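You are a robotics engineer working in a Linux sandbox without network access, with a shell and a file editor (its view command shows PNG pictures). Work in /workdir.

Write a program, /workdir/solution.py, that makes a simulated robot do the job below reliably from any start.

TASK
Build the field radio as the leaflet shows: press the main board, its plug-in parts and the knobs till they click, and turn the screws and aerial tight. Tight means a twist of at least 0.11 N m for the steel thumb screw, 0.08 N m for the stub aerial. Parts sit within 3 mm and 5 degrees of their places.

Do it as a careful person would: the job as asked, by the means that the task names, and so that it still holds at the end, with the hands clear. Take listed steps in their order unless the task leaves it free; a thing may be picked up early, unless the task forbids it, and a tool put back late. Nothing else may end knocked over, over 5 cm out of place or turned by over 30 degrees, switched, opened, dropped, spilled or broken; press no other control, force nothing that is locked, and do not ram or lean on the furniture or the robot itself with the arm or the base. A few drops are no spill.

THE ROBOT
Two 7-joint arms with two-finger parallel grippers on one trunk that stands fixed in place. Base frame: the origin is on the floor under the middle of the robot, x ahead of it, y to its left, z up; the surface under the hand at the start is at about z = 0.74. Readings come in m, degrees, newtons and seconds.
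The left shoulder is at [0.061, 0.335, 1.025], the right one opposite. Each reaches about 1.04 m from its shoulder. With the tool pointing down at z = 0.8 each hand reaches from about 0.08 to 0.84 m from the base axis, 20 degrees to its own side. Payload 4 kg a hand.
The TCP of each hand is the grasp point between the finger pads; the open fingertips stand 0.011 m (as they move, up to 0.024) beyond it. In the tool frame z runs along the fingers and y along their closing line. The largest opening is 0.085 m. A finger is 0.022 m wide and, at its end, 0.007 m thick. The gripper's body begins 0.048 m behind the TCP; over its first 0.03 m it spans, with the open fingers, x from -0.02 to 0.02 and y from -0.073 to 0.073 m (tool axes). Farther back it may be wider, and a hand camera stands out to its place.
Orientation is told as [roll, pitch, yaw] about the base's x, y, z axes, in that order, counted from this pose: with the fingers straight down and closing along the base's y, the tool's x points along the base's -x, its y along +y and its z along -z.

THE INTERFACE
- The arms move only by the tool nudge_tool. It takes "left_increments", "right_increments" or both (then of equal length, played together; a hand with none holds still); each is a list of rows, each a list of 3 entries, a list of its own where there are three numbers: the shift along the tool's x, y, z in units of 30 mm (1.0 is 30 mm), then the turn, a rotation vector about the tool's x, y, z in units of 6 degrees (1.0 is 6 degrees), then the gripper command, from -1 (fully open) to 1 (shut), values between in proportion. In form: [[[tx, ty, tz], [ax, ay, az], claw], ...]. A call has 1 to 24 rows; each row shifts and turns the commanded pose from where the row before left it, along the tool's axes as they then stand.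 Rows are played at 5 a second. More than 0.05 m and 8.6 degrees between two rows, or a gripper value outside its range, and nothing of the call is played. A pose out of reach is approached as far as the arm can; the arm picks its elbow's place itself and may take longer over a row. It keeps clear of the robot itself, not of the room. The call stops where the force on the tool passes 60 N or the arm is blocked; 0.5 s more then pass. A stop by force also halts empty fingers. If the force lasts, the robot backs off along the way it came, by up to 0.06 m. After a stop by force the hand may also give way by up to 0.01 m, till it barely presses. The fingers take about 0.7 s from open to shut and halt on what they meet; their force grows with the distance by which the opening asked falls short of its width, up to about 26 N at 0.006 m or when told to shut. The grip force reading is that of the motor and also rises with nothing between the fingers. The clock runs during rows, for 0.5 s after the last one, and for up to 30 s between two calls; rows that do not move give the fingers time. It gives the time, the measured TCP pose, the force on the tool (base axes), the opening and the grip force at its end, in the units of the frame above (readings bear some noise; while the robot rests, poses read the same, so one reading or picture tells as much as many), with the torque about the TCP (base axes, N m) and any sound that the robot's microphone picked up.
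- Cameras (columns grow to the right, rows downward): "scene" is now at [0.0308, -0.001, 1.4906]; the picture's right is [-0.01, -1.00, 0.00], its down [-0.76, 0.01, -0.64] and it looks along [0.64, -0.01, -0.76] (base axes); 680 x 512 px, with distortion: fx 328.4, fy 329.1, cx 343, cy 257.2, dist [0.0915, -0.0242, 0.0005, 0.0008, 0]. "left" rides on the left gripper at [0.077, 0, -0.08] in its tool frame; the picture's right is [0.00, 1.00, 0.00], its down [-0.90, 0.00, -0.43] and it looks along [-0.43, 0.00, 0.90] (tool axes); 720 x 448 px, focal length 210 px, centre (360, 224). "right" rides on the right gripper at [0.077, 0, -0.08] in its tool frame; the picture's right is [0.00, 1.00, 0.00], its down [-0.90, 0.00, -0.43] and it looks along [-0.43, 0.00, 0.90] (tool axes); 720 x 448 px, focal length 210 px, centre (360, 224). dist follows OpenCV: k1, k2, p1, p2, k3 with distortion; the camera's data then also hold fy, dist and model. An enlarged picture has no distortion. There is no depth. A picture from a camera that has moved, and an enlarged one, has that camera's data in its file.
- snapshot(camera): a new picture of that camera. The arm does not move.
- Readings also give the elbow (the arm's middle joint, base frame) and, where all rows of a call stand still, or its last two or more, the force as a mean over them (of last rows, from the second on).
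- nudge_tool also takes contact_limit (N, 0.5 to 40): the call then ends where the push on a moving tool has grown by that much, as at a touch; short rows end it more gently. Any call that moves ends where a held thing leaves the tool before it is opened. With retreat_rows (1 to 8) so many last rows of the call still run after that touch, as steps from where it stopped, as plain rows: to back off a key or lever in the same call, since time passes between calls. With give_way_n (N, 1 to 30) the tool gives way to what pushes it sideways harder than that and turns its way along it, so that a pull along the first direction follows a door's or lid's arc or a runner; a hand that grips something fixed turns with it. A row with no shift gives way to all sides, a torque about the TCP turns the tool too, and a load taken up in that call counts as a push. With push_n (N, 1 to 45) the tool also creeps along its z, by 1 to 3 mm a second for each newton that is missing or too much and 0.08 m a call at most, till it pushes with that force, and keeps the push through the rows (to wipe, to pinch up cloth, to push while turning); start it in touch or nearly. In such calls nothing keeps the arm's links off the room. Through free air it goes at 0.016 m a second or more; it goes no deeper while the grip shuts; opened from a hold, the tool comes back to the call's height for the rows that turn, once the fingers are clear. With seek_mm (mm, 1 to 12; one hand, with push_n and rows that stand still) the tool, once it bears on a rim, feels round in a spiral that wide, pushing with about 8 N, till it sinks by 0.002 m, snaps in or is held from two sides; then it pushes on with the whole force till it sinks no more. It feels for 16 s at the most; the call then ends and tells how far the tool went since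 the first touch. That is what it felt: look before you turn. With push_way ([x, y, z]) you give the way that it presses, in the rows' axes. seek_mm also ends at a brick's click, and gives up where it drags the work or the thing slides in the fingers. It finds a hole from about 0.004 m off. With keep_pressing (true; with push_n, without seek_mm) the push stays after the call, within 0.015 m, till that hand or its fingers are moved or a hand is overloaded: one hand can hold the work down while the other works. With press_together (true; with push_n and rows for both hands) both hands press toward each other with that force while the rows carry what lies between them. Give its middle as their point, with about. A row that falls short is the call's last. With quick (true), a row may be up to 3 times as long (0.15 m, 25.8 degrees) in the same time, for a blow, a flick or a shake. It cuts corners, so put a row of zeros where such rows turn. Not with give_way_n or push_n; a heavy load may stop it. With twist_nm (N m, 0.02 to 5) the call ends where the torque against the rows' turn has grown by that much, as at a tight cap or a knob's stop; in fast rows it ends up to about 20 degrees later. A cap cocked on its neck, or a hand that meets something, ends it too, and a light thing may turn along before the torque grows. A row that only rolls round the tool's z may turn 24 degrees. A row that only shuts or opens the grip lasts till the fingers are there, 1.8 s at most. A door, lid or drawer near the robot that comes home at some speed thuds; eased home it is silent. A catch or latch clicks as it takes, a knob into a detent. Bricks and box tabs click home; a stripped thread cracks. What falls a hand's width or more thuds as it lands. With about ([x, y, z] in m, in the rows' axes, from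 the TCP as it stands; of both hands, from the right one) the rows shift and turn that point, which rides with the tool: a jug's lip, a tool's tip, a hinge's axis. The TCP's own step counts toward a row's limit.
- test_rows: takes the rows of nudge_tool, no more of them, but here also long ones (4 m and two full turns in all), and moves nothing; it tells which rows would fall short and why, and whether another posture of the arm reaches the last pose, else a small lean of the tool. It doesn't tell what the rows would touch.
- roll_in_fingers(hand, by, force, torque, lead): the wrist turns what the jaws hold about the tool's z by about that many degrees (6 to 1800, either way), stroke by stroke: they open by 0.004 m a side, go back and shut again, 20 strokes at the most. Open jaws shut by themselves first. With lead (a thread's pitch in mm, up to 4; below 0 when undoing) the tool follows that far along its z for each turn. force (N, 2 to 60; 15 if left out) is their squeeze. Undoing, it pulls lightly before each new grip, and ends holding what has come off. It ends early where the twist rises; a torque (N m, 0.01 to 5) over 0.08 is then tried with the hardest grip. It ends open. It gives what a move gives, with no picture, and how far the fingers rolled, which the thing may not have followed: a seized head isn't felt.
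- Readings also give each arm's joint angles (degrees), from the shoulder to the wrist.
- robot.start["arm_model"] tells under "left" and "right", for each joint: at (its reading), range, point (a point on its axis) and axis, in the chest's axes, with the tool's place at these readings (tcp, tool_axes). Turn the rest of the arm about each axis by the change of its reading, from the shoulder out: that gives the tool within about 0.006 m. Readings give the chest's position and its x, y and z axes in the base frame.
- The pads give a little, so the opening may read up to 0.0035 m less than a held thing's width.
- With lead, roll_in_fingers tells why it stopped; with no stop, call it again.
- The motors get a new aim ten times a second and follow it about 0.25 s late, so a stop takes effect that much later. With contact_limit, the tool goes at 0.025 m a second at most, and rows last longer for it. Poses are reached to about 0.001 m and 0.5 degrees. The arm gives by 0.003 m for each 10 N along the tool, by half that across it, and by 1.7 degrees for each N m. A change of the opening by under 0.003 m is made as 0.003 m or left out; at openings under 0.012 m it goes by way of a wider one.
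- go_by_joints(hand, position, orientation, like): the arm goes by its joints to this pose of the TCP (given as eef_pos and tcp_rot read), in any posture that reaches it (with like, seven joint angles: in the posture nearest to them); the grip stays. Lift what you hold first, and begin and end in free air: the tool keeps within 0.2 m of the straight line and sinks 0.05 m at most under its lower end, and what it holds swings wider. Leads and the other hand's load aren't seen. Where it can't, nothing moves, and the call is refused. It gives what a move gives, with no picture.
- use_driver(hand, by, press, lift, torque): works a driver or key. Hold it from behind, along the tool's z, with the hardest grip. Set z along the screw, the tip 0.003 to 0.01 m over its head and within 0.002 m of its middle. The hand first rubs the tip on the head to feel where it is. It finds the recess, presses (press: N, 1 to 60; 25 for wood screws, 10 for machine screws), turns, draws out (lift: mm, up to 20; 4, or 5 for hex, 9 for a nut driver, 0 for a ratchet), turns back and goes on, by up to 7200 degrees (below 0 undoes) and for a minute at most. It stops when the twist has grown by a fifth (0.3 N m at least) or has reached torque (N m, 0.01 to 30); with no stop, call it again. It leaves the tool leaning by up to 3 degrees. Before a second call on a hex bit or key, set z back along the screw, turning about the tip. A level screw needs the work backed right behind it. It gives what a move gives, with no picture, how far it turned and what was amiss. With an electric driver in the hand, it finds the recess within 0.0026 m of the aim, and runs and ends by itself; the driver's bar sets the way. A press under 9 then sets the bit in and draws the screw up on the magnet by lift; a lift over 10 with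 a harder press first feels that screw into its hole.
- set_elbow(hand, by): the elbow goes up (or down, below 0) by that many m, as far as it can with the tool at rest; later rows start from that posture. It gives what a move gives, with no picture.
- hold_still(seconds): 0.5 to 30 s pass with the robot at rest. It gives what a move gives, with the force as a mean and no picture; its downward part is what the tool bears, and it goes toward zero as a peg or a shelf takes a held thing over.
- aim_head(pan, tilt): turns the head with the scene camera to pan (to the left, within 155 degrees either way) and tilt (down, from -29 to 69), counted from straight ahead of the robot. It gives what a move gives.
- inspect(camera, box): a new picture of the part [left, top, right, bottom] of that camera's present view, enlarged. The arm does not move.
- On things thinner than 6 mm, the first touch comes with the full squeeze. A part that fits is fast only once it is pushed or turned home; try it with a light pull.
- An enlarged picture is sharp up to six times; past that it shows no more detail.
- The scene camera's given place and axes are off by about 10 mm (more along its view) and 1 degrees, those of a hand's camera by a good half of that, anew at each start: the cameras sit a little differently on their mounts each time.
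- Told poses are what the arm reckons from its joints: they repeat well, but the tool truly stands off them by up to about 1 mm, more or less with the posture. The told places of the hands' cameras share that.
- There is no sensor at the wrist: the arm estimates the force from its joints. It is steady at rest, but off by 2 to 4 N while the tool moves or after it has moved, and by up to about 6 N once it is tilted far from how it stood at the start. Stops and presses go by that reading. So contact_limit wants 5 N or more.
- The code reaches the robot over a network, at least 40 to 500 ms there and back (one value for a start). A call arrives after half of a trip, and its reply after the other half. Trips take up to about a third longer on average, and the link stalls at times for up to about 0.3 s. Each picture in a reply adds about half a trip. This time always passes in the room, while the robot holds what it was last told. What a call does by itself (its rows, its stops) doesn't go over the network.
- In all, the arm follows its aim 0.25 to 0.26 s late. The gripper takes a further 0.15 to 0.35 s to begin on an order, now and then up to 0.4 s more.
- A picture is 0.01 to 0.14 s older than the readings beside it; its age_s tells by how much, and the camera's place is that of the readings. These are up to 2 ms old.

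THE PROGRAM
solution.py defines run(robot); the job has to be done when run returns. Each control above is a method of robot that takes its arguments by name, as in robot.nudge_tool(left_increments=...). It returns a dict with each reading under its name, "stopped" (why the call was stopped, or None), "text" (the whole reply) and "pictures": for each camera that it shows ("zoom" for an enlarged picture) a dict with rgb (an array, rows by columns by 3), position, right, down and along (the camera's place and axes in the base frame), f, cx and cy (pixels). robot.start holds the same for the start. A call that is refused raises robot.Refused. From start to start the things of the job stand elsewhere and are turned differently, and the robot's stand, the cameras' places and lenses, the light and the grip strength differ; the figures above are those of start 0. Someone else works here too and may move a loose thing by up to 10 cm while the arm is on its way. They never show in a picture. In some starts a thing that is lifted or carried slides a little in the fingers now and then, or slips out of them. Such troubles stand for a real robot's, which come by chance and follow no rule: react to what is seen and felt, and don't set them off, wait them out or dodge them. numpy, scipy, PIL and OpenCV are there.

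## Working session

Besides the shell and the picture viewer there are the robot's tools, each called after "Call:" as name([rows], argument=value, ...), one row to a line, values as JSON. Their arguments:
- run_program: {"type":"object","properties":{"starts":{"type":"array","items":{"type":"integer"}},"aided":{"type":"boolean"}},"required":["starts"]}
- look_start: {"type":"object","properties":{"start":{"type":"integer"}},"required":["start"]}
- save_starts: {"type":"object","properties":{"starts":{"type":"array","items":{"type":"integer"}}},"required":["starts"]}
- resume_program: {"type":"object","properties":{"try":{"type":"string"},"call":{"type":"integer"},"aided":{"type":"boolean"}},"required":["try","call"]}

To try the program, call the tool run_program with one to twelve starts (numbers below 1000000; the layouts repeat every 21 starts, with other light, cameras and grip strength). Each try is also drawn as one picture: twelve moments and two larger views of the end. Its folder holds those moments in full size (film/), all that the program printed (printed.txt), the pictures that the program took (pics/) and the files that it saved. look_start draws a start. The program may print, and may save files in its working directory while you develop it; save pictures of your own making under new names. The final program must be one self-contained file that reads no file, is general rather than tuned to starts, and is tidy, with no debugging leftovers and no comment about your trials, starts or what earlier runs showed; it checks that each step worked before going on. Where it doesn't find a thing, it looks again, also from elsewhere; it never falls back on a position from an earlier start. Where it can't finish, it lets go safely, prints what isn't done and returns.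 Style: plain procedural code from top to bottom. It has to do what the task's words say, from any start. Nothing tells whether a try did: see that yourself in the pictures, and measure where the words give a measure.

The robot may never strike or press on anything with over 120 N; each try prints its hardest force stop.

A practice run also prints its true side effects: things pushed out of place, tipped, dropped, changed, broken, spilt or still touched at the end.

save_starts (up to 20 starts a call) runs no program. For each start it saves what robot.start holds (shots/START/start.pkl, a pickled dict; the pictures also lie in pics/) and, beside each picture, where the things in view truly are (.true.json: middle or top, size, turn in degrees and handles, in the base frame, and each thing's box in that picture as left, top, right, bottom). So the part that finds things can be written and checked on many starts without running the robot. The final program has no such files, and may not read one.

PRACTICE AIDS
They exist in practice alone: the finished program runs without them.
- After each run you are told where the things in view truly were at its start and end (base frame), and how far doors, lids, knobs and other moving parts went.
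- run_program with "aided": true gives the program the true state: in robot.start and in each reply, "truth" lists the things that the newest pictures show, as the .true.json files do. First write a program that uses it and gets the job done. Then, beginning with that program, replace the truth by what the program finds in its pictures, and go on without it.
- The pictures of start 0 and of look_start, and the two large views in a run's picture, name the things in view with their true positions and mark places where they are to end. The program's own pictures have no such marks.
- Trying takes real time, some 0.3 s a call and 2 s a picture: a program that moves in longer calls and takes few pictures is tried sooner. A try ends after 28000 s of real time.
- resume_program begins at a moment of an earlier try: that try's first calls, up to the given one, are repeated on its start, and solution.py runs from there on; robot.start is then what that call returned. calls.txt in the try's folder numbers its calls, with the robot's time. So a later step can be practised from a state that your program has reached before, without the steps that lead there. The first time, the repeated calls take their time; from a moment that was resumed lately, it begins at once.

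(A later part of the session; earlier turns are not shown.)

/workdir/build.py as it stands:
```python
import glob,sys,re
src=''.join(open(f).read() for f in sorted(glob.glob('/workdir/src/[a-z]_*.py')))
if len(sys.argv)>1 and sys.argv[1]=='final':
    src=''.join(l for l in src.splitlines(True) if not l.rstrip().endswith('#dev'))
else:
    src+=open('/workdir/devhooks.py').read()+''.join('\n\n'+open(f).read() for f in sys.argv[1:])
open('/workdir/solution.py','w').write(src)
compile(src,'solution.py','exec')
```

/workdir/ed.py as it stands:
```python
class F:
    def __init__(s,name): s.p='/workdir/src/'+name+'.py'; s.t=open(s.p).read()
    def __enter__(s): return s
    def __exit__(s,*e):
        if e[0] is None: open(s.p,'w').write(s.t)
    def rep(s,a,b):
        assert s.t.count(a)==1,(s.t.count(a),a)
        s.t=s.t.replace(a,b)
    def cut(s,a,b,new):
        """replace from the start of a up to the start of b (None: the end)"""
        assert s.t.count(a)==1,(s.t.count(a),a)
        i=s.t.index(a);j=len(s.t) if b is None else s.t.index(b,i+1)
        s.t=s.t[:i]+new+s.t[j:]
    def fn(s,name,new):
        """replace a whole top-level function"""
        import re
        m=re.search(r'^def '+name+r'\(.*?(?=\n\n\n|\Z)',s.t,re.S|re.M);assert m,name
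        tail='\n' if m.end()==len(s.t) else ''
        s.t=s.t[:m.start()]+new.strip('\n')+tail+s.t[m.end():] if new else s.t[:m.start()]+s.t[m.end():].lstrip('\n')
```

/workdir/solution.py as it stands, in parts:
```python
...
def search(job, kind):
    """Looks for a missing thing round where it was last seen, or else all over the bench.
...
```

```bash
cd /workdir && grep -v '#dev' src/d_search.py
```

```text
# ---------------------------------------------------------------- colours

# Log red and log blue over green, counted from the mat's; the least share of that tint that glare leaves;
# its spread; and the range of log brightness against the surroundings.
NEUTRAL = np.array([0.12, -0.06], np.float32)
COLOURS = {'mat': (0, 0, 1, 0.025, -0.9, 0.4), 'wood': (0.28, -0.37, 0.6, 0.045, -0.8, 0.5),
           'black': (0.12, -0.06, 1, 0.08, -3, -0.6), 'hole': (0.05, -0.1, 1, 0.15, -3, -0.5),
           'metal': (0.12, -0.06, 1, 0.05, -0.6, 1.5), 'steel': (0.12, -0.06, 1, 0.06, -1.3, 1.5), 'grey': (0.12, -0.06, 1, 0.06, -1, 0.5),
           'olive': (0.05, -0.33, 0.6, 0.04, -1.2, 0.3), 'screen': (0.03, -0.3, 0.3, 0.04, -0.3, 0.6),
           'green': (-0.8, -0.68, 0.21, 0.07, -0.8, 0.6), 'blue': (-0.35, 0.6, 0.3, 0.11, -1.5, 0.3),
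           'purple': (0.67, 0.87, 0.23, 0.1, -1.6, 0.3), 'red': (1.3, -0.2, 0.2, 0.1, -1.4, 0.4),
           'orange': (0.76, -0.8, 0.5, 0.12, -1.2, 0.6), 'brass': (0.43, -0.85, 0.5, 0.1, -0.8, 0.7)}
MATERIALS = list(COLOURS)
# Overexposed wood loses its red tint, but its blue stays under this.
GLARING_WOOD = -0.17


def tints(rgb):
    level = np.log(rgb + np.float32(12))
    return level[..., ::2] - level[..., 1:2]


def mat_tint(rgb, view):
    """The tint that a camera gives the pale blue mat: the commonest cool one on the bench ahead."""
    uv = project(view, grid(np.arange(500, 900, 8), span(500, 8), [TABLE])).round().astype(int)
    colours = rgb[tuple(uv[np.all((uv >= 0) & (uv < rgb.shape[1::-1]), 1)].T[::-1])]
    found, cool = tints(colours[colours.min(1) > 60]), grid(span(0.16, 0.02) - 0.12, span(0.16, 0.02))
    near = np.linalg.norm(found - cool[:, None], axis=2) < 0.035
    return np.median(found[near[near.sum(1).argmax()]], axis=0)


def surroundings(rgb, scale):
    """The brightness round each pixel."""
    small = cv2.resize(rgb.mean(2).astype(np.uint8), None, fx=0.3 / scale, fy=0.3 / scale, interpolation=cv2.INTER_AREA)
    return cv2.resize(cv2.medianBlur(cv2.copyMakeBorder(small, *[13] * 4, cv2.BORDER_REFLECT), 27)[13:-13, 13:-13], rgb.shape[1::-1])


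def unbent(tint):
    """Tints counted from white, on scales along which glare moves a colour in a straight line."""
    red, blue = np.moveaxis(tint - NEUTRAL, -1, 0)
    return np.stack([np.where(red < 0, np.expm1(red), red), blue], -1)


def colour_maps(rgb, around, cast, materials):
    """For each material, how much each pixel speaks for it rather than for the bare bench."""
    tint, brightness = unbent(tints(rgb) - cast), np.log((rgb.mean(2) + 12) / (around + 12))

    def likeness(name):
        red, blue, least, spread, darkest, brightest = COLOURS[name]
        pure = unbent(np.float32((red, blue)))
        share = np.clip(tint @ pure / (pure @ pure + 1e-9), least, 1.4)
        off = np.square(tint - share[..., None] * pure).sum(2) / spread ** 2
        return np.exp(-0.5 * (off + np.square((brightness - brightness.clip(darkest, brightest)) / 0.2)))

    bench = {name: 3 * likeness(name) for name in ('mat', 'wood')}
    maps = []
    for name in materials:
        other = sum(likely for ground, likely in bench.items() if ground != name)
        mirrored = 0.8 if name in ('metal', 'steel') else 0.2
        maps.append(np.log((likeness(name) + mirrored * other) / (other + 0.2) + 1e-6).clip(-1.5, 1.5))
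    return maps


# ---------------------------------------------------------------- searching pictures for models

def sphere(count):
    z = 1 - (2 * np.arange(count) + 1) / count
    a = np.arange(count) * np.pi * (3 - np.sqrt(5))
    return np.c_[np.sqrt(1 - z ** 2) * np.cos(a), np.sqrt(1 - z ** 2) * np.sin(a), z]


SIGHTS = sphere(300)
BINS = 8


def grid(*axes):
    return np.stack(np.meshgrid(*axes, indexing='ij'), -1).reshape(-1, len(axes)).astype(float)


def span(half, step):
    return step * np.arange(-round(half / step), round(half / step) + 1)


def spread_over(weights, count):
    return np.searchsorted(np.cumsum(weights), (np.arange(count) + 0.5) / count * np.sum(weights))


def aspect(m, sight):
    """What a model shows from one side: points, the way a line runs at each, the map that speaks for it, and its weight."""
    if sight not in m['aspects']:
        eye = m['middle'] + 270 * SIGHTS[sight]
        point, tangent = m['edges'][visible_edges(m, eye), :2].transpose(1, 0, 2)
        across = np.cross(tangent, SIGHTS[sight])
        inside = [hidden_by(m, p + 3 * (p - eye), eye) for p in (point + unit(across), point - unit(across))]
        outward = unit(across) * (1.0 * inside[1] - inside[0])[:, None]
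        lengths = m['spacing'] * np.linalg.norm(across, axis=1)
        outline = lengths * (inside[0] != inside[1])
        lengths = outline + (lengths - outline) * min(1, 0.8 * outline.sum() / (np.sum(lengths - outline) + 1))
        areas = visible_faces(m, eye) * (2 * m['spacing']) ** 2
        ribs = areas * m['ribbed']
        count = int(np.clip(1.6 * m['size'].max(), 44, 300))
        i, j, k, n = spread_over(lengths, count), spread_over(ribs, 12), spread_over(outline, count // 2), spread_over(areas, count)
        colour = np.unique(m['materials'], return_inverse=True)[1]
        parts = [(point[i], tangent[i], 0, lengths.sum() / len(i)),
                 (m['faces'][j, 0], Z, BINS, 3 * ribs.sum() / np.sqrt(areas.sum()) / len(j)),
                 (point[k] + 3 * outward[k], 0, 2 * BINS, 0.4 * outline.sum() / len(k)),
                 (m['dots'], 0, 2 * BINS + 1, 6.0 * ~hidden_by(m, m['dots'], eye) * (SIGHTS[sight, 2] > 0.3)),
                 (m['faces'][n, 0], 0, 2 * BINS + 2 + colour[n], 3 * np.sqrt(areas.sum()) / count)]
        columns = [(p, np.zeros_like(p) + way, np.zeros(len(p), int) + layer, np.zeros(len(p), np.float32) + np.float32(weight))
                   for p, way, layer, weight in parts]
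        m['aspects'][sight] = [np.concatenate(column) for column in zip(*columns)]
    return m['aspects'][sight]


def blank(view, solids, T, margin=0.0):
    """Marks the pixels that these solids cover as telling nothing."""
    for s in solids:
        outline = cv2.convexHull(project(view, apply(T, s['hull'].points)).clip(-9999, 9999).round().astype(np.int32))
        cv2.fillConvexPoly(view['mask'], outline, 1)
        cv2.polylines(view['mask'], [outline], True, 1, int(2 * margin) + 1)


def scale_at(view, point):
    """Pixels per mm."""
    return view['f'] / max(apply(inverse(view['pose']), point)[2], 30)


def edge_maps(image, width):
    """For each of some directions, how clear an edge runs within width pixels; then the same for a grain of many lines."""
    gx, gy = (cv2.Sobel(cv2.GaussianBlur(image, (0, 0), 0.6), -1, *d, scale=1 / 8) for d in ((1, 0), (0, 1)))
    xx, xy, yy = (np.einsum('ijk,ijk->ij', a, b) for a, b in ((gx, gx), (gx, gy), (gy, gy)))
    a = np.arange(BINS, dtype=np.float32)[:, None, None] * np.float32(np.pi / BINS)
    across = np.sqrt((yy * np.cos(a) ** 2 - xy * np.sin(2 * a) + xx * np.sin(a) ** 2).clip(0))
    contrast = np.square((across - np.roll(across, BINS // 2, 0)).clip(0) / (image.mean(2) + 30))
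    disc = cv2.getStructuringElement(cv2.MORPH_ELLIPSE, (width, width))
    maps = [cv2.dilate(c / (c + 0.05 ** 2), disc) for c in contrast]
    grain = [cv2.blur(c / (c + 0.02 ** 2), (7, 7)) for c in contrast]
    return [e - 0.2 - 0.5 * cv2.blur(e, (3 * width + 8,) * 2) for e in maps] + [(3 * g - 0.5).clip(max=1) for g in grain]


def dot_map(image, scale, width):
    """How clear a small round spot lies within width pixels."""
    level = np.log(cv2.GaussianBlur(image.mean(2), (0, 0), 0.55 * scale) + 30)
    xx, xy, yy = (cv2.Sobel(level, -1, *d, scale=scale ** 2 / 4) for d in ((2, 0), (1, 1), (0, 2)))
    weaker = np.square((np.abs(xx + yy) / 2 - np.hypot((xx - yy) / 2, xy)).clip(0))
    return cv2.dilate(weaker / (weaker + 0.05 ** 2), np.ones((width, width))) - 0.3


def corner_map(image):
    """Where edges of several directions meet, as they do on things but not in the wood's grain."""
    level = np.log(cv2.GaussianBlur(image, (0, 0), 0.6) + 30)
    gx, gy = (cv2.Sobel(level, -1, *d, scale=1 / 8) for d in ((1, 0), (0, 1)))
    xx, xy, yy = (cv2.GaussianBlur(np.sum(a * b, 2), (0, 0), 4) for a, b in ((gx, gx), (gx, gy), (gy, gy)))
    weaker = np.sqrt(((xx + yy) / 2 - np.hypot((xx - yy) / 2, xy)).clip(0))
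    return (weaker / 0.025 - 0.5).clip(-0.5, 1.5)


def window(view, corner, size, zoom):
    """Part of a picture, made smaller: its colours, the brightness round them, and which pixels tell something."""
    layers = np.dstack([view['rgb'], view['around']])
    (left, top), (w, h) = corner, np.round(size / zoom).astype(int)
    place = np.float32([[1, 0, -left], [0, 1, -top]])
    part = cv2.resize(cv2.warpAffine(layers, place, (w, h), flags=cv2.INTER_NEAREST, borderMode=cv2.BORDER_REPLICATE),
                      tuple(size), interpolation=cv2.INTER_AREA).astype(np.float32)
    mask = cv2.warpAffine(view['mask'], place, (w, h), flags=cv2.INTER_NEAREST, borderValue=1)
    return np.ascontiguousarray(part[..., :3]), part[..., 3], cv2.resize(mask, tuple(size)) == 0


def oddness(m, poses):
    """From 0 where a model lies in a way that is usual for it, to 1 far from any such way."""
    tilt = angle_between(poses[:, :3, 2], Z)
    return (np.abs(tilt[:, None] - m['usual']).min(1) / 45).clip(max=1)


def scores(views, m, poses, offsets=np.zeros((1, 3)), slack=0.5):
    """How well each of the poses, moved by each of the offsets, accounts for the pictures, within some slack (mm)."""
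    total = np.zeros((len(poses), len(offsets)), np.float32)
    middle = apply(poses, m['middle']).mean(0)
    for view in views:
        zoom = min(1.0, max(2.0 if m['ribbed'].any() else 1.0, 1 / slack) / scale_at(view, middle))
        sights, which = np.unique((unit(apply(inverse(poses), view['pose'][:3, 3]) - m['middle']) @ SIGHTS.T).argmax(1), return_inverse=True)
        points, ways, layers, weights = (np.array(a)[which] for a in zip(*(aspect(m, sight) for sight in sights)))
        uv = project(view, apply(poses, points))
        along = project(view, apply(poses, points + ways)) - uv
        layers = layers + np.round(np.arctan2(along[..., 1], along[..., 0]) / np.pi * BINS).astype(int) % BINS
        moves = np.round((project(view, middle + offsets) - project(view, middle)) * zoom).astype(int)
        margin = (np.abs(moves).max() + 8) / zoom
        uv = uv.clip(-margin, np.add(view['mask'].shape[::-1], margin))
        corner = np.floor(uv.min((0, 1)) - margin)
        w, h = size = np.ceil((uv.max((0, 1)) + margin - corner) * zoom).astype(int)
        rgb, around, telling = window(view, corner, size, zoom)
        scale = zoom * scale_at(view, middle)
        width = 2 * round(slack * scale) + 1
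        colours = colour_maps(rgb, around, view['cast'], np.unique(m['materials']))
        halo = -np.max(colours, 0).clip(0)
        maps = (np.array(edge_maps(rgb, width) + [halo, dot_map(rgb, scale, width)] + colours, np.float32) * telling).ravel()
        u, v = np.moveaxis(((uv - corner + 0.5) * zoom).astype(int), -1, 0)
        cells = (layers * h + v) * w + u
        steps, which = np.unique(moves @ (1, w), return_inverse=True)
        total += np.stack([np.einsum('ij,ij->i', maps.take(cells + step), weights) for step in steps], 1)[:, which]
    return total / len(views) * (1 - 0.15 * oddness(m, poses))[:, None]


def apart(m, A, poses):
    """How far a model's corners lie apart at two poses, on average, after allowing for its symmetry."""
    points = m['corners'][::1 + len(m['corners']) // 12]
    twins = apply(A @ spin(np.arange(m['fold']) * 360 / m['fold']), points)
    return np.linalg.norm(apply(poses, points)[..., None, :, :] - twins, axis=-1).mean(-1).min(-1)


def best_of(views, m, poses, offsets, slack, count, distinct):
    """The best few poses of a search, no two of them alike."""
    table = scores(views, m, poses, offsets, slack)
    i, j = np.unravel_index(np.argsort(-table, axis=None)[:60 * count], table.shape)
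    found, kept = pose(offsets[j]) @ poses[i], []
    while len(found) and len(kept) < count:
        kept.append(found[0])
        found = found[apart(m, found[0], found) > distinct]
    return np.array(kept)


def polish(views, m, poses, spread):
    """Fits the model from each of the poses; gives the best fit and its score."""
    fits = np.array([refine(views, m, T, spread, (1.6, 1, 0.6)) for T in poses])
    merit = np.mean([scores([view], m, fits, grid(span(1, 0.5), span(1, 0.5), [0])).max(1) for view in views], 0)
    return fits[merit.argmax()], merit.max()


def laid_down(m, ups, step):
    """The model with each of these directions pointing up, turned in steps, its middle over the origin and its lowest point on z = 0."""
    poses = (spin(np.arange(0, 360, step))[:, None] @ swing(ups, Z) @ pose(-m['middle'])).reshape(-1, 4, 4)
    return pose(-np.outer(apply(poses, m['corners'])[..., 2].min(1), Z)) @ poses


def attitudes(m, upright=False):
    """Every way the model may lie, evenly spaced."""
    ups = grid(*[range(-2, 3)] * 3)
    ups = unit(ups[(np.abs(ups).max(1) == 2) & (np.degrees(np.arctan2(ups[:, 1], ups[:, 0])) % 360 < 360 / m['fold'])])
    if m['fold'] == ROUND:
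        ups = apply(turn(np.outer(np.arange(0, 181, 15), Y)), Z)
    return laid_down(m, Z[None] if upright else ups, 15 if m['size'][0] < 100 else 3)


def views_of(views, point, count=2):
    """The views that show the surroundings of a point best, each from a place of its own."""
    def worth(view):
        return shown(view, project(view, point + grid(span(16, 8), span(16, 8), [0]))).sum() * scale_at(view, point) ** 0.1

    chosen = []
    for view in sorted(views, key=worth, reverse=True):
        if worth(view) > 8 and all(gap(view['pose'], other['pose'])[0] > 5 for other in chosen):
            chosen.append(view)
    return chosen[:count]


def plan_view(views, material, height, lowest=-1.5, cell=2.0):
    """From above: how much each place at this height looks like a material; 0 where it wasn't seen."""
    corner, size = PLAN_CORNER, (PLAN_SIZE[0] // 2, PLAN_SIZE[1] // 2)
    total, seen = np.zeros((2, *size), np.float32)
    ground = np.array([(0, 0), (0, 100), (100, 0), (100, 100)], np.float32)
    for view in views:
        if 'colours' not in view:
            zoom = min(1.0, 0.8 / view['scale'])
            rgb, around, _ = window(view, (0, 0), np.round(np.multiply(view['mask'].shape[::-1], zoom)).astype(int), zoom)
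            view['colours'] = dict(zip(MATERIALS, np.float16(colour_maps(rgb, around, view['cast'], MATERIALS))))
            view['colours']['corners'] = corner_map(rgb)
            view['colours']['wood'][(rgb[..., 0] > 250) & (tints(rgb)[..., 1] - view['cast'][1] < GLARING_WOOD)] = 1
        likely = cv2.resize(np.float32(view['colours'][material]).clip(lowest), view['mask'].shape[::-1])
        near = view['pose'][:3, 3] + view['pose'][:3, 2] * 100
        spots = ground + np.float32((near[:2] - corner) / cell - 50)
        uv = project(view, np.c_[corner + cell * spots, np.full(4, height)])
        to_plan = cv2.getPerspectiveTransform(np.float32(uv), spots[:, ::-1].copy())
        telling = np.float32(view['mask'] == 0)
        total += cv2.warpPerspective(likely * telling, to_plan, size[::-1])
        seen += cv2.warpPerspective(telling, to_plan, size[::-1])
    return total / np.maximum(seen, 1)


def peaks(plan, width, count, least=0.1):
    """The cells where a plan, evened out over some width, is highest."""
    even = cv2.GaussianBlur(plan.clip(0), (0, 0), width / 3)
    top = np.argwhere((even == cv2.dilate(even, np.ones((int(width) | 1,) * 2, np.uint8))) & (even > least))
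    return top[np.argsort(-even[tuple(top.T)])[:count]]


def home_in(views, m, T, reach):
    """The pose of a large upright thing that stands within reach (mm) of T, and its score."""
    for step in (reach / 7, max(1.0, reach / 20), 1.0):
        ray = unit(T[:3, 3] - views[0]['pose'][:3, 3])
        poses = (pose(np.outer(span(min(8 * step, 20), min(2 * step, 5)), ray))[:, None] @ T @ spin(span(1.8 * step, 0.6 * step))).reshape(-1, 4, 4)
        found = best_of(views, m, poses, grid(span(7 * step, step), span(7 * step, step), [0]), step, 4, 2)
        T = found[0]
    return polish(views, m, found, (3, 3, 5, 2, 2, 2))


def find_tipped(views, m, spot):
    """The pose of a large flat thing that has come to lie askew near a spot, and its score."""
    tips = turn(np.r_[grid(span(12, 12), span(12, 12), [0]), 24 * np.array([X, -X])])
    poses = (pose(spot + np.outer(span(12, 12), Z))[:, None, None] @ spin(np.arange(0, 360, 6))[:, None] @ tips @ pose(-m['middle']))
    found = best_of(views[:2], m, poses.reshape(-1, 4, 4), grid(span(48, 6), span(48, 6), [0]), 5, 3, 20)
    for step in (3, 1.5):
        tips = about(turn(grid(span(3 * step, 1.5 * step), span(3 * step, 1.5 * step), span(step, step))), m['middle'])
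        poses = pose(np.outer(span(2 * step, 2 * step), Z))[:, None, None] @ found[:, None] @ tips
        found = best_of(views, m, poses.reshape(-1, 4, 4), grid(span(3 * step, step), span(3 * step, step), [0]), step, 3, 2 * step)
    rolled = (found[:, None] @ about(turn(np.outer(span(10, 5), X)), m['middle'])).reshape(-1, 4, 4)
    return polish(views, m, [best_fit(views, m, rolled, (5, 5, 8, 8, 8, 3), (3, 2, 1.2, 0.8, 0.5))], (1, 1, 1, 1, 1, 1))
```

```bash
cd /workdir && grep -v '#dev' src/f_scene.py
```

```text
# ---------------------------------------------------------------- finding the things

HOLDERS = [f'{kind} holder' for kind in ('tuner', 'processor', 'display', 'crystal', 'buzzer')]
COUNTS = {'screw': 4, 'knob': 3}
PLATES = ['lid', 'board']
UPRIGHT = ['case', 'bar'] + PLATES + HOLDERS

# Things are sought group by group, the most striking first; each shows itself by these materials, over this width.
GROUPS = [{'lid': (['olive'], 150)}, {'board': (['green'], 90)}, {'bar': (['black'], 120)},
          {'battery': (['orange', 'corners'], 45), 'display': (['screen', 'purple'], 35), 'processor': (['blue'], 35), 'tuner': (['red'], 30)},
          dict.fromkeys(HOLDERS, (['black', 'corners'], 22)), dict.fromkeys(['knob', 'buzzer', 'aerial'], (['black', 'corners'], 22)),
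          {'shield': (['metal', 'corners'], 40), 'screw': (['metal', 'corners'], 22), 'crystal': (['metal', 'corners'], 22)}]
SIGNS = {'case': (['olive'], 150), **{kind: signs for group in GROUPS for kind, signs in group.items()}}

# What each thing scores in clear view.
CLEAR = {'case': 700, 'lid': 600, 'board': 330, 'bar': 350, 'battery': 200, 'display': 190, 'processor': 190, 'tuner': 130, 'knob': 160,
         'buzzer': 95, 'aerial': 150, 'shield': 180, 'screw': 125, 'crystal': 75, **dict.fromkeys(HOLDERS, 180)}


def halved(plan):
    return plan[::2, ::2]


def doubled(plan):
    return cv2.resize(plan, PLAN_SIZE[::-1], interpolation=cv2.INTER_NEAREST)


def find_mat(views):
    """Roughly where the mat lies, or None."""
    blue = np.uint8(plan_view(views, 'mat', TABLE + 12) > 0.3)
    blue = cv2.morphologyEx(cv2.morphologyEx(blue, cv2.MORPH_OPEN, np.ones((3, 3))), cv2.MORPH_CLOSE, np.ones((25, 25)))
    outlines = cv2.findContours(blue, cv2.RETR_EXTERNAL, cv2.CHAIN_APPROX_SIMPLE)[0]
    if not outlines:
        return None
    corners = PLAN_CORNER + 2 * cv2.boxPoints(cv2.minAreaRect(max(outlines, key=cv2.contourArea)))[:, ::-1]
    short, long = sorted(np.diff(corners[:3], axis=0), key=np.linalg.norm)
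    if np.abs(np.linalg.norm([long, short], axis=1) - MODELS['mat']['size'][:2]).max() > 50:
        return None
    return shift(*corners.mean(0), TABLE + 12) @ spin(np.degrees(np.arctan2(long[1], long[0])) % 180 - 180)


def lay_ground(job, views, mat):
    """The table with the mat on it; wherever else the table isn't seen behind the mat's front edge, something tall is assumed.

    The floor may look like wood, so the table is taken to end just in front of the mat.
    """
    ground = np.full(PLAN_SIZE, mat[2, 3] - 12, np.float32)
    cells, heights = imprint(MODELS['mat'], mat)
    ground[cells] = heights
    wood = cv2.morphologyEx(np.uint8(cv2.blur(plan_view(views, 'wood', TABLE), (3, 3)) > 0.02), cv2.MORPH_OPEN, np.ones((4, 4)))
    table = cv2.morphologyEx(wood | halved(padded(ground, 12) > mat[2, 3] - 6), cv2.MORPH_CLOSE, np.ones((3, 31)))
    table |= cv2.erode(cv2.dilate(table, np.ones((33, 33))), np.ones((65, 65)))
    behind = np.arange(PLAN_SIZE[0])[:, None] - cells[0].min()
    job['bench'] = (doubled(table) > 0) & (behind > -50)
    job['bare mat'] = doubled(cv2.medianBlur(np.uint8(plan_view(views, 'mat', mat[2, 3]) > 0.2), 5)) > 0
    ground[~job['bench'] & (behind > 50)] += 300
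    job['ground'], job['mat'] = ground, mat
    update_relief(job)


def spots_for(job, views, kind, count, on_top=False):
    """Places on the bench, or on top of the large things, that look as if this kind of thing might lie there."""
    materials, width = SIGNS[kind]
    level = job['mat'][2, 3] + (20 if kind in ['case'] + PLATES else 8)
    area = (job['bench'] | np.roll(job['bench'], -10, 0)) & (padded(relief_of(job) - job['ground'], 1) < 1)
    if on_top:
        tops = relief_with(job, bases(job))
        area = padded(tops - job['ground'], 100 if kind in PLATES else 15) > 1
        level = np.median(tops[area & job['bench']]) + 8
    plan = np.mean([plan_view(views, name, level, 0) for name in materials], 0) * halved(area)
    return [np.r_[PLAN_CORNER + 2 * cell, level] for cell in peaks(plan, width / 2, count, 0.08)]


def fit_at(job, views, kind, spot):
    """The way a thing of this kind would best lie near a spot, with its score."""
    m, seen = MODELS[kind], views_of(views, spot, 4 if kind in ['bar'] + PLATES else 2)
    if len(seen) < min(1 if job['vain searches'] else 2, len(views)):
        return None, -np.inf
    poses = attitudes(m, kind in UPRIGHT)
    floors = relief_with(job, bases(job))[cells_of(spot + grid(span(20, 5), span(20, 5), [0]))]
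    floors = np.r_[floors[floors < TABLE + 100], [TABLE] * bool(floors.max() >= TABLE + 100)]
    if m['size'][0] > 100:
        poses = shift(*spot[:2], min(floors.max(), job['mat'][2, 3]) + 10 * (kind in PLATES)) @ poses
        fits = [home_in(seen, m, best_of(seen, m, poses, grid(span(40, 5), span(40, 5), [0]), 4, 1, 0)[0], 14)]
        if kind in PLATES and fits[0][1] < CLEAR[kind] and (job['searches'] or named(job, kind)):
            fits.append(find_tipped(seen, m, np.r_[spot[:2], job['mat'][2, 3] + m['size'][2] / 2 + 26]))
        return max(fits, key=lambda fit: fit[1])
    around = span(max(9, 0.36 * m['size'].max()), 3)
    levels = 6 * np.unique(np.round(np.r_[floors - floors.min(), 6] / 6))
    if kind in UPRIGHT:
        rough = best_of(seen, m, shift(*spot[:2], job['mat'][2, 3]) @ poses, grid(around, around, [0]), 1.5, 8, 2.5)
        return polish(seen, m, rough, (3, 3, 1, 1, 1, 8))
    rough = best_of(seen, m, shift(*spot[:2], floors.min()) @ poses, grid(around, around, levels), 1.5, 8, 2.5)
    poses = (rough[:, None] @ about(turn(grid(*[span(9, 9)] * 3)), m['middle'])).reshape(-1, 4, 4)
    return polish(seen, m, best_of(seen, m, poses, grid(*[span(3, 1.5)] * 3), 0.8, 5, 1.5), (3, 3, 3, 10, 10, 10))


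def perches(job, kind):
    """The poses in which screws stand in the bar."""
    bars = [thing for thing in standing(job) if thing['kind'] == 'bar' and kind == 'screw']
    return [bar['pose'] @ shift(x, 0, 3) for bar in bars for x in BAR_HOLES]


def unlikely(job, kind, T, faint):
    """Whether a thing at this pose would share its room with another one, or was looked for there in vain.

    A faint find that touches something tall is unlikely too, since the leaflet's drawings can pass for parts.
    """
    m = MODELS[kind]
    points, middle = apply(T, m['faces'][:, 0]), apply(T, m['middle'])
    if faint and kind not in PLATES and clearance(job['ground'], points) < -100:
        return True
    for thing in standing(job):
        other, local = thing['model'], apply(inverse(thing['pose']), points)
        if np.linalg.norm(middle_of(thing) - middle) < np.linalg.norm(other['size'] + m['size']) / 2:
            large = other['size'].max() > 100
            if np.mean(inside(other, local, 0.3) if large else depth_in(planes_of(ConvexHull(other['corners'])), local) > -0.5) > 0.2:
                return True
    return any(kind == other and np.linalg.norm(middle - place) < 10 for other, place in job['mistaken'])


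def lost(job, kind):
    held = [load[0] for load in job['held'].values() if load]
    return [thing for thing in named(job, kind) if thing['pose'] is None and not any(thing is other for other in held)]


def strayed(job, kind):
    """The lost things that haven't been looked for where they were last seen."""
    return [thing for thing in lost(job, kind) if thing['last seen'] is not None]


def missing(job, kind):
    return COUNTS.get(kind, 1) - len(named(job, kind)) + len(lost(job, kind))


def note(job, kind, T):
    if not lost(job, kind):
        job['things'].append(new_thing(kind, None))
    thing = lost(job, kind)[0]
    put(thing, T)
    return thing


def without(views, things):
    """Copies of the views in which these things and the fingers tell nothing."""
    views = [dict(view) for view in views]
    for view in views:
        mask_fingers(view)
        for thing in things:
            blank(view, thing['model']['solids'], thing['pose'])
    return views


def locate(job, views, passes):
    """Finds in the views those things whose places aren't known.

    Each pass has the least share of a clear score that it accepts, how many spots more it tries, and whether it looks on top of things.
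    """
    fits, plain = {}, without(views, [])
    for least, spare, on_top in passes:
        views = without(views, standing(job, *bases(job) * on_top))
        for group in GROUPS:
            kinds = [kind for kind in group if missing(job, kind) and (kind in SEATS or not on_top)]
            found = []
            for kind in kinds:
                alike = sum(missing(job, other) for other in kinds if SIGNS[other] == SIGNS[kind])
                for spot in spots_for(job, views, kind, alike + alike // 2 + spare, on_top):
                    if (kind, *spot) not in fits:
                        fits[kind, *spot] = fit_at(job, views, kind, spot)
                    found.append((*fits[kind, *spot], kind))
                found += [(*polish(seen, MODELS[kind], [T], (1, 1, 1, 1, 1, 1)), kind)
                          for T in perches(job, kind) if (seen := views_of(plain, T[:3, 3]))]
            for T, score, kind in sorted(found, key=lambda item: -item[1] / CLEAR[item[2]]):
                if score > least * CLEAR[kind] and missing(job, kind) and not unlikely(job, kind, T, score < 2 * least * CLEAR[kind]):
                    note(job, kind, T)
                    for view in views:
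                        blank(view, MODELS[kind]['solids'], T)
    update_relief(job)


# ---------------------------------------------------------------- calibrating the hand cameras on the case

MOUNT_SPREAD = np.array([4, 4, 7, 0.5, 0.5, 0.5])
ARM_SPREAD = np.array([0.3, 0.3, 0.3, 0.05, 0.05, 0.05])
CASE_POINTS = box(200, 100, 3, 36)
PAD_POINTS = box(22, 85, -20, 8)


def remounted(view, error):
    return {**view, 'pose': view['tool'] @ MOUNT @ error}


def sighting(view, T, points):
    """Where a view shows these points of a fitted model, and how finely."""
    return project(view, apply(T, points)), scale_at(view, T[:3, 3])


def mount_from(views, sightings, case, fingers=None):
    """The camera's mounting error and the case's pose that agree best with the sightings of the case and the pads."""
    def misfit(x):
        error, T, slips = step_of(x[:6]), case @ step_of(x[6:12]), x[12:].reshape(-1, 6)
        parts = [x[:6] / MOUNT_SPREAD, [(T[2, 3] - TABLE - 12) / 3], T[:2, 2] / 0.002, np.ravel(slips / ARM_SPREAD)]
        for view, slip, (uv, scale) in zip(views, slips, sightings):
            truly = remounted({**view, 'tool': view['tool'] @ step_of(slip)}, error)
            parts.append(np.ravel(project(truly, apply(T, CASE_POINTS)) - uv) / scale / 0.25)
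        if fingers:
            view, (uv, scale) = fingers
            parts.append(np.ravel(project(remounted(view, error), apply(view['tool'], PAD_POINTS)) - uv) / scale / 0.2)
        return np.concatenate(parts)

    x = least_squares(misfit, np.zeros(12 + 6 * len(views)), loss='soft_l1').x
    return step_of(x[:6]), case @ step_of(x[6:12])


def fit_pads(view):
    view = {**view, 'mask': np.zeros_like(view['mask'])}
    pads, tool = model(pad_solids(view['opening'])), view['tool']
    ray = unit(tool[:3, 3] - view['pose'][:3, 3])
    poses = (pose(np.outer(span(4.5, 0.75), ray))[:, None] @ tool @ spin(span(1.5, 0.5))).reshape(-1, 4, 4)
    rough = best_of([view], pads, poses, grid(span(4, 0.5), span(4, 0.5), [0]) @ view['pose'][:3, :3].T, 0.4, 5, 0.8)
    return view, sighting(view, best_fit([view], pads, [tool, *rough], (1, 1, 1, 0.5, 0.5, 0.5), (0.6, 0.4, 0.4)), PAD_POINTS)


def calibrate(views, fingers, case):
    """The mounting error of a hand's camera and the pose of the case, from views of the case and one of the open pads."""
    m, spread = MODELS['case'], (2, 2, 3, 1, 1, 1)
    fits = [settle([view], m, home_in([view], m, case, 28)[0], spread) for view in views]
    sightings = [sighting(view, T, CASE_POINTS) for view, T in zip(views, fits)]
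    error, case = mount_from(views, sightings, case)
    for _ in range(2):
        pads = fit_pads(remounted(fingers, error))
        moved = [remounted(view, error) for view in views]
        fits = [best_fit([new], m, [case, new['pose'] @ inverse(old['pose']) @ T], spread) for old, new, T in zip(views, moved, fits)]
        views = moved
        error, case = mount_from(views, [sighting(view, T, CASE_POINTS) for view, T in zip(views, fits)], case, pads)
    return error, case


# ---------------------------------------------------------------- the survey

def wide_picture(job, hand, shot=None):
    shot = shot or call(job, 'snapshot', camera=hand)['pictures'][hand]
    return view_of(job, hand, shot, np.r_[camera_pose(shot)[:2, 3], TABLE])


def aim(job, hand, eye, tilt, yaw=180):
    """Puts the camera at the eye, with the fingers turned by a yaw and pointing ahead by some tilt."""
    axes = turn((0, -tilt, 0)) @ spin(yaw) @ DOWN
    take_turn(job, hand, 85)
    travel(job, hand, pose(eye - apply(axes, MOUNT[:3, 3])) @ axes)


def find_case(job):
    """Maps the bench and finds the case on it, roughly."""
    views = [wide_picture(job, hand, job['now'].get('pictures', {}).get(hand)) for hand in HANDS]
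    for side in (100, 300, 0, None):
        mat = find_mat(views)
        if mat is not None:
            lay_ground(job, views, mat)
            fits = [fit_at(job, [view], 'case', spot) for view in views for spot in spots_for(job, [view], 'case', 3)]
            T, score = max(fits, key=lambda fit: fit[1], default=(None, 0))
            if score > 0.55 * CLEAR['case']:
                return views, T
        if side is None:
            raise Trouble('the case is not to be seen')
        views = []
        for hand in HANDS:
            aim(job, hand, (520, SIDE[hand] * side, 1150), 35)
            views.append(wide_picture(job, hand))


def calibrate_on(job, hand, case):
    """Learns how a hand's camera is mounted by viewing the case from three sides; gives the case's pose."""
    middle, points = case[:3, 3], apply(case, box(230, 130, 0, 40))
    eyes = [(middle + apply(spin(way), (away, 0, 215)), away / 100) for way in range(0, 360, 45) for away in (90, 160, 240)]
    before = look(job, hand, eyes, points, 100)
    aim(job, hand, middle + (-90, 50 * SIDE[hand], 260), 20)
    front, fingers = picture(job, hand, points), picture(job, hand, apply(tool_of(job, hand), box(30, 110, -35, 20)))
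    views = [view for view in (front, before, look(job, hand, eyes, points, -100)) if view]
    case = max((home_in([front], MODELS['case'], case @ spin(way), 28) for way in (0, 180)), key=lambda fit: fit[1])[0]
    job['lens'][hand]['error'], case = calibrate(views, fingers, case)
    return case


def strips(job, hand, middle=0.0, width=1000.0):
    """Close views, from two sides, of that part of a band across the bench which lies on the hand's side."""
    x, y, z = job['mat'][:3, 3]
    views = []
    for ahead, tilt, stagger, order in ((-150, 0, 0.5, 1), (65, 15, 0, -1)):
        lanes = y + 185 * (np.arange(-3, 4) + (stagger + 0.3 * job['searches']) % 1)
        lanes = lanes[(np.abs(lanes - y - middle) < width / 2) & ((lanes > 0) == (hand == 'left'))]
        for lane in sorted(lanes, key=lambda lane: order * abs(lane)):
            aim(job, hand, (x + ahead, lane + 40 * SIDE[hand], z + 285), tilt, -90 * SIDE[hand])
            views += [picture(job, hand, (x, lane, z) + box(250, 205, 0, 0, half)) for half in (-105, 115)]
    return views


def survey(job):
    job['things'].clear()
    wide, rough = find_case(job)
    case = note(job, 'case', rough)
    job['ground'] = np.maximum(job['ground'], TABLE + 90)
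    update_relief(job)
    views = []
    for hand in HANDS:
        put(case, calibrate_on(job, hand, case['pose']))
        wide = [remounted(view, job['lens'][view['hand']]['error']) for view in wide] + [wide_picture(job, hand)]
        views += strips(job, hand)
    level = case['pose'][2, 3]
    mat = home_in(wide[-2:], MODELS['mat'], pose((*job['mat'][:2, 3], level), job['mat'][:3, :3]), 14)[0]
    lay_ground(job, wide + views, shift(*mat[:2, 3], level) @ spin(rotvec_of(mat)[2]))
    case['seat'], job['radio'] = pose(), case['model']
    locate(job, views, [(0.6, 4, False), (0.45, 8, False), (0.3, 8, False)])


def search(job, kind):
    """Looks for a missing thing round where it was last seen, or else all over the bench.

    After two searches in vain all the small things are sought afresh, in case one was taken for another.
    """
    count, band, afresh = missing(job, kind), (0, 1150), job['vain searches'] > 1
    passes = [(0.6, 4, False), (0.8, 10, True), (0.45, 8, False), (0.55, 10, True), (0.3, 8, False), (0.35, 16, True)]
    for thing in strayed(job, kind)[:1]:
        band, passes, afresh, thing['last seen'] = (thing['last seen'][1] - job['mat'][1, 3], 400), passes[:4], False, None
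    job['searches'] += 1
    views = [view for hand in HANDS for view in strips(job, hand, *band)]
    if afresh:
        job['mistaken'].clear()
        for thing in standing(job, *bases(job)):
            lose(thing, None)
    locate(job, views, passes)
    job['vain searches'] = (job['vain searches'] + 1) * (missing(job, kind) >= count)
    if job['vain searches']:
        raise Trouble(f'the {kind} is not to be seen')
```

```bash
cd /workdir && cp solution.py /tmp/before.py && grep -v '#dev' src/g_plan.py | sed -n 138,300p
```

```text
def room_round(job, thing):
    """The relief without a thing, padded by several margins, and the thing's own."""
    relief = relief_of(job, thing)
    room = {by: padded(relief, by) for by in range(4)}
    room['own'] = np.zeros_like(relief)
    if thing['pose'] is not None:
        np.maximum.at(room['own'], *imprint(thing['model'], thing['pose']))
    return room


def crowding(room, tools, widths, descending):
    """0 where the fingers have room to spare at these poses, more the less they have, infinite where they don't fit."""
    def clear(i, *checks):
        for relief, part, spare, margin in checks:
            i = i.copy()
            for width in np.unique(widths[i]):
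                j = i & (widths == width)
                i[j] = clearance(room[relief], apply(tools[j], gripper_points(width + spare)[part])) > margin
        return i

    fits = clear(np.ones(len(tools), bool), (0, 0, 0, 0.3), (0, 0, TIGHT, 0.3), (1, 1, TIGHT, 0))
    safe = clear(fits, (1, 0, 0, 0.8), (1, 0, TIGHT, 0.8), (3, 1, TIGHT, 1.5))
    roomy = clear(safe, (2, 0, ROOMY, 1.3), (3, 1, ROOMY, 3), *[('own', 0, ROOMY, 0.5)] * int(descending))
    fits = roomy | clear(fits & ~roomy, *[('own', 0, TIGHT, 0.5)] * int(descending))
    return np.select([roomy, safe & fits, fits], [0, 1, 5], np.inf)


def cheapest_route(table, costs, resting):
    """The (station, hand, grip) entries along the cheapest way from a start to a seat, and its cost.

    The table's stations are the starts, then a slice of resting places, then the seats.
    """
    onward = np.where(np.arange(len(table)) < resting.stop, np.inf, 0).astype(np.float32)
    direct = finish = table[resting.stop:].min(0) + costs
    for regrips in range(4):
        total = table[:resting.start] + finish
        if regrips == 3 or total.min() < REGRIP * (regrips + 1):
            break
        onward[resting] = REGRIP + (table[resting] + finish).min((1, 2), initial=np.inf)
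        finish = np.minimum(direct, (table[resting] + onward[resting, None, None]).min(0, initial=np.inf) + costs)
    station, hand, grip = np.unravel_index(total.argmin(), total.shape)
    route = [(station, hand, grip)]
    while np.isfinite(total.min()) and len(route) < 10:
        station = (table[:, hand, grip] + onward).argmin()
        route.append((station, hand, grip))
        if station >= resting.stop:
            break
        hand, grip = np.unravel_index((table[station] + finish).argmin(), finish.shape)
        route.append((station, hand, grip))
    return route, total.min()


def plan_by(job, thing, room, rests, seats, hand):
    """The best first move of a way from where a thing is to one of the seats, resting on the way at need."""
    kind = thing['kind']
    grips, widths, costs = grips_of(kind)
    holding = thing['pose'] is None
    if holding:
        count = len(grips) * (len(rests) > 0)
        grips = np.concatenate([inverse(job['held'][hand][1])[None], grips[:count]])
        widths, costs = np.r_[round(opening_of(job, hand)), widths[:count]], np.r_[0, costs[:count]]
    first = pose()[None] if holding else twins_of(thing['model'], thing['pose'])
    stations, resting = np.concatenate([first, rests, seats]), slice(len(first), len(first) + len(rests))
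    seating = askew(kind, grips, 8 * (holding & (np.arange(len(grips)) == 0)))
    detour = gap(stations, tool_of(job, hand) if holding else first[0])[0] + gap(stations, seats[0])[0]
    table = np.full((len(stations), 2, len(grips)), np.inf, np.float32)
    for (s, station), (h, name) in itertools.product(enumerate(stations), enumerate(HANDS)):
        g = (grips[:, :3, 2] @ station[2, :3] < -0.48) & (np.isfinite(seating) | (s < resting.stop))
        if s >= resting.start:
            table[s, h, g] = strain(job, name, station @ grips[g], 4) + (detour[s] / 1500 if s < resting.stop else seating[g])
        elif not holding:
            tools, table[s, h, g] = picking(job, name, station @ grips[g])
            if hand:
                table[s, h, g] += gap(tools, tool_of(job, name))[1].clip(max=90) / 90 if name == hand else 2
    checked = np.zeros(table.shape, bool)
    if holding:
        table[resting.stop:, :, 0] *= 0.5
        table[:, 1 - HANDS.index(hand), 0] = np.inf
        table[0, HANDS.index(hand), 0] = 0
        checked[0] = True
    while True:
        route, cost = cheapest_route(table, np.float32(costs), resting)
        if not np.isfinite(cost):
            return {'cost': np.inf}
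        if all(checked[entry] for entry in route):
            break
        for s, h, g in route:
            if not checked[s, h, g]:
                alike = np.sum(grips[:, :3, :3] * grips[g, :3, :3], (1, 2)) > 2.85
                g = np.flatnonzero(alike & ~checked[s, h] & np.isfinite(table[s, h]))
                tools = leaned(HANDS[h], stations[s] @ grips[g]) if s < resting.start else stations[s] @ grips[g]
                table[s, h, g] += crowding(room, tools, widths[g], s < resting.start)
                checked[s, h, g] = True
    (start, h, g), (end, _, _) = route[:2]
    tool = leaned(HANDS[h], stations[start] @ grips[g])
    return {'cost': cost, 'hand': HANDS[h], 'tool': tool, 'grip': grips[g], 'width': widths[g],
            'start': stations[start], 'goal': stations[end], 'seated': end >= resting.stop, 'rough': False}


def plan_roughly(job, thing, room, hand):
    """A level pinch across the whole of a hemmed-in thing, which serves only to move it to a free spot."""
    corners, T, pinches = thing['model']['corners'], thing['pose'], []
    for line in apply(inverse(pose(axes=T[:3, :3])) @ spin(np.arange(0, 180, 12)), Y):
        along = corners @ line
        near, far = corners[along < along.min() + 1].mean(0), corners[along > along.max() - 1].mean(0)
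        pinches.append(((near + far) / 2, line, round(np.ptp(along)), (angle_between(far - near, line) / 10) ** 2))
    grips, widths, costs = grips_by(thing['model'], [pinch for pinch in pinches if pinch[2] < 70])
    places, plans = laid_out(job, thing, T[2:3, :3]), [{'cost': np.inf}]
    for name in HANDS * (len(places) > 0):
        tools, cost = picking(job, name, T @ grips)
        cost += costs + 2 * (name != hand)
        i = np.argsort(cost)[:min(3000, np.isfinite(cost).sum())]
        cost[i] += crowding(room, tools[i], widths[i], True)
        for g in i[np.argsort(cost[i])[:1]]:
            onward = strain(job, name, places @ grips[g]) + crowding(room, places @ grips[g], np.full(len(places), widths[g]), False)
            plans.append({'cost': cost[g] + onward.min(), 'hand': name, 'tool': tools[g], 'grip': grips[g], 'width': widths[g],
                          'start': T, 'goal': places[onward.argmin()], 'seated': False, 'rough': True})
    return min(plans, key=lambda plan: plan['cost'])


def plan_shove(job, thing, room):
    """A level push with the shut fingers that gives a hemmed-in thing more room; its stroke is None where no push would help."""
    skin, middle = apply(thing['pose'], thing['model']['faces'][:, 0]), middle_of(thing)
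    free = cv2.distanceTransform(np.uint8((room[0] < skin[:, 2].min() + 4) & job['bench']), cv2.DIST_L2, 5)
    fingers, plans = np.vstack(gripper_points(0)), []
    for axes, hand in itertools.product(spin(np.arange(0, 360, 15)) @ DOWN, HANDS):
        way = axes[:3, 1]
        along = (skin - middle) @ way
        tools, cost = picking(job, hand, pose(middle + np.outer(np.linspace(along.min() - 10, 0, 8), way) + fingertip(0) * Z) @ axes)
        lift = 1.5 - clearance(room[1], apply(tools, fingers)).min()
        touched = along[skin[:, 2] > middle[2] + lift + 2]
        gain = (free[cells_of(middle + SHOVE * way)] - free[cells_of(middle)]) * (len(touched) > 5)
        plans.append({'cost': cost[0] - gain, 'hand': hand, 'tool': shift(z=lift) @ tools[0],
                      'stroke': way * (SHOVE + 3 + touched.min() - along.min()) if gain > 3 and np.isfinite(cost[0]) else None})
    return min(plans, key=lambda plan: plan['cost'])


def plan_for(job, thing, seats, hand=None):
    """How to go on with a thing that lies loose or is held by the hand."""
    room = room_round(job, thing)
    plan = plan_by(job, thing, room, np.zeros((0, 4, 4)), seats, hand)
    if plan['cost'] > REGRIP + 4:
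        plan = plan_by(job, thing, room, resting_places(job, thing), seats, hand)
    if not np.isfinite(plan['cost']):
        if thing['pose'] is None:
            forget_setbacks(job)
            raise Trouble(f"there is no way to bring the {thing['kind']} to its place")
        plan = plan_roughly(job, thing, room, hand)
    if not np.isfinite(plan['cost']):
        return plan_shove(job, thing, room)
    plan['spare'] = TIGHT if crowding(room, plan['tool'][None], plan['width'][None], True)[0] else ROOMY
    return plan
```

```bash
cd /workdir && python - <<'EOF'
import re,glob
from ed import F
ren={'a_geometry':[('hidden_by','blocked','behind')],
     'c_fit':[('match_edges','grid','probes'),('match_edges','strips','samples')],
     'd_search':[('aspect','inside','covered')],
     'e_robot':[('rows_of','move','offset'),('camera_pose','picture','shot'),('look_pose','shown','framed')],
     'g_plan':[('cheapest_route','finish','remaining'),('cheapest_route','grip','hold')],
     'h_job':[('look_at_plug','plug','pin')]}
import tokenize,io
for name,items in ren.items():
    with F(name) as f:
        for fn,a,b in items:
            m=re.search(r'^def '+fn+r'\(.*?(?=\n\n\n|\Z)',f.t,re.S|re.M);body=m.group(0)
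            toks=list(tokenize.generate_tokens(io.StringIO(body).readline))
            assert not any(t.type==tokenize.NAME and t.string==b for t in toks),(fn,b)
            lines=body.split('\n')
            for t in reversed(toks):
                if t.type==tokenize.NAME and t.string==a:
                    r,c=t.start;lines[r-1]=lines[r-1][:c]+b+lines[r-1][t.end[1]:]
            f.t=f.t[:m.start()]+'\n'.join(lines)+f.t[m.end():]
with F('a_geometry') as f:
    f.t='''"""Builds the field radio as its leaflet shows.

The hand cameras are calibrated on the case and the parts are found by fitting their shapes to pictures.
Each part is then picked up, set down and gripped anew where it lies wrong, and pressed or screwed into its seat;
clicks, felt heights, twists and pictures tell whether a step has worked or is to be done again.
"""

'''+f.t
EOF
python build.py final && python lint.py | grep -v "unused local"; diff /tmp/before.py solution.py | grep '^>' ; python - <<'EOF'
import types,dis
def codes(p):
    out={}
    def walk(c,pre):
        for i,k in enumerate([k for k in c.co_consts if isinstance(k,types.CodeType)]):
            out[pre+(k.co_name,i)]=[(x.opname,x.argval if x.opname in('LOAD_GLOBAL','LOAD_ATTR','LOAD_METHOD') else None) for x in dis.get_instructions(k)];walk(k,pre+(k.co_name,i))
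    walk(compile(open(p).read(),p,'exec'),());return out
a,b=codes('/tmp/before.py'),codes('/workdir/solution.py')
print(a.keys()==b.keys(),[k for k in a if a[k]!=b[k]])
EOF
grep -n "open(\|pickle\|DEV\|truth\|log(" solution.py | grep -v "np.log("; python -c "import solution" && cp solution.py final_v2.txt && rm -rf src_v2 && cp -r src src_v2
```

```text
duplicates []
unused ['run']
shadows []
lines 2529 longest 148
> """Builds the field radio as its leaflet shows.
> 
> The hand cameras are calibrated on the case and the parts are found by fitting their shapes to pictures.
> Each part is then picked up, set down and gripped anew where it lies wrong, and pressed or screwed into its seat;
> clicks, felt heights, twists and pictures tell whether a step has worked or is to be done again.
> """
> 
>             behind = t0 < t1
>                 behind &= (h0 > t0) | (h1 < t1)
>             hidden[i] = behind
>     probes = uv[:, None, None] + steps[:, None, None] * normal[:, None, None] + np.array([-1.5, 0, 1.5])[:, None] * along[:, None, None]
>     probes = probes.reshape(len(i), -1, 2).astype(np.float32)
>     samples = cv2.remap(view['image'], probes[..., 0], probes[..., 1], cv2.INTER_LINEAR, borderMode=cv2.BORDER_REPLICATE)
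>     samples = samples.reshape(len(i), len(steps), 3, 3)
>     profile = samples.mean(2)
>     sideways = np.linalg.norm(samples[:, 1:-1, 2] - samples[:, 1:-1, 0], axis=2) / 3
>         covered = [hidden_by(m, p + 3 * (p - eye), eye) for p in (point + unit(across), point - unit(across))]
>         outward = unit(across) * (1.0 * covered[1] - covered[0])[:, None]
>         outline = lengths * (covered[0] != covered[1])
>     return [[(offset / 30).tolist(), (rotvec / 6).tolist(), job['claw'][hand]]
>             for offset, rotvec in zip(steps[:, :3, 3], rotvec_of(steps))]
> def camera_pose(shot):
>     u, _, vt = np.linalg.svd(np.stack([shot['right'], shot['down'], shot['along']], 1))
>     return pose(1000 * np.array(shot['position']), u @ vt)
>     framed = (np.abs(across).max(1) < 1.3) & (down.min(1) > -1.0) & (down.max(1) < 0.45)
>     for i in sorted(np.flatnonzero(framed & in_reach(hand, T, 3)), key=cost.__getitem__):
>     direct = remaining = table[resting.stop:].min(0) + costs
>         total = table[:resting.start] + remaining
>         onward[resting] = REGRIP + (table[resting] + remaining).min((1, 2), initial=np.inf)
>         remaining = np.minimum(direct, (table[resting] + onward[resting, None, None]).min(0, initial=np.inf) + costs)
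>     station, hand, hold = np.unravel_index(total.argmin(), total.shape)
>     route = [(station, hand, hold)]
>         station = (table[:, hand, hold] + onward).argmin()
>         route.append((station, hand, hold))
>         hand, hold = np.unravel_index((table[station] + remaining).argmin(), remaining.shape)
>         route.append((station, hand, hold))
>     pin, merit = model(m['solids'][:1], 0.4), np.zeros(len(turns))
>         shares = np.array([support([view], pin, twin, 0.35) for twin in T @ turns])
True []
```

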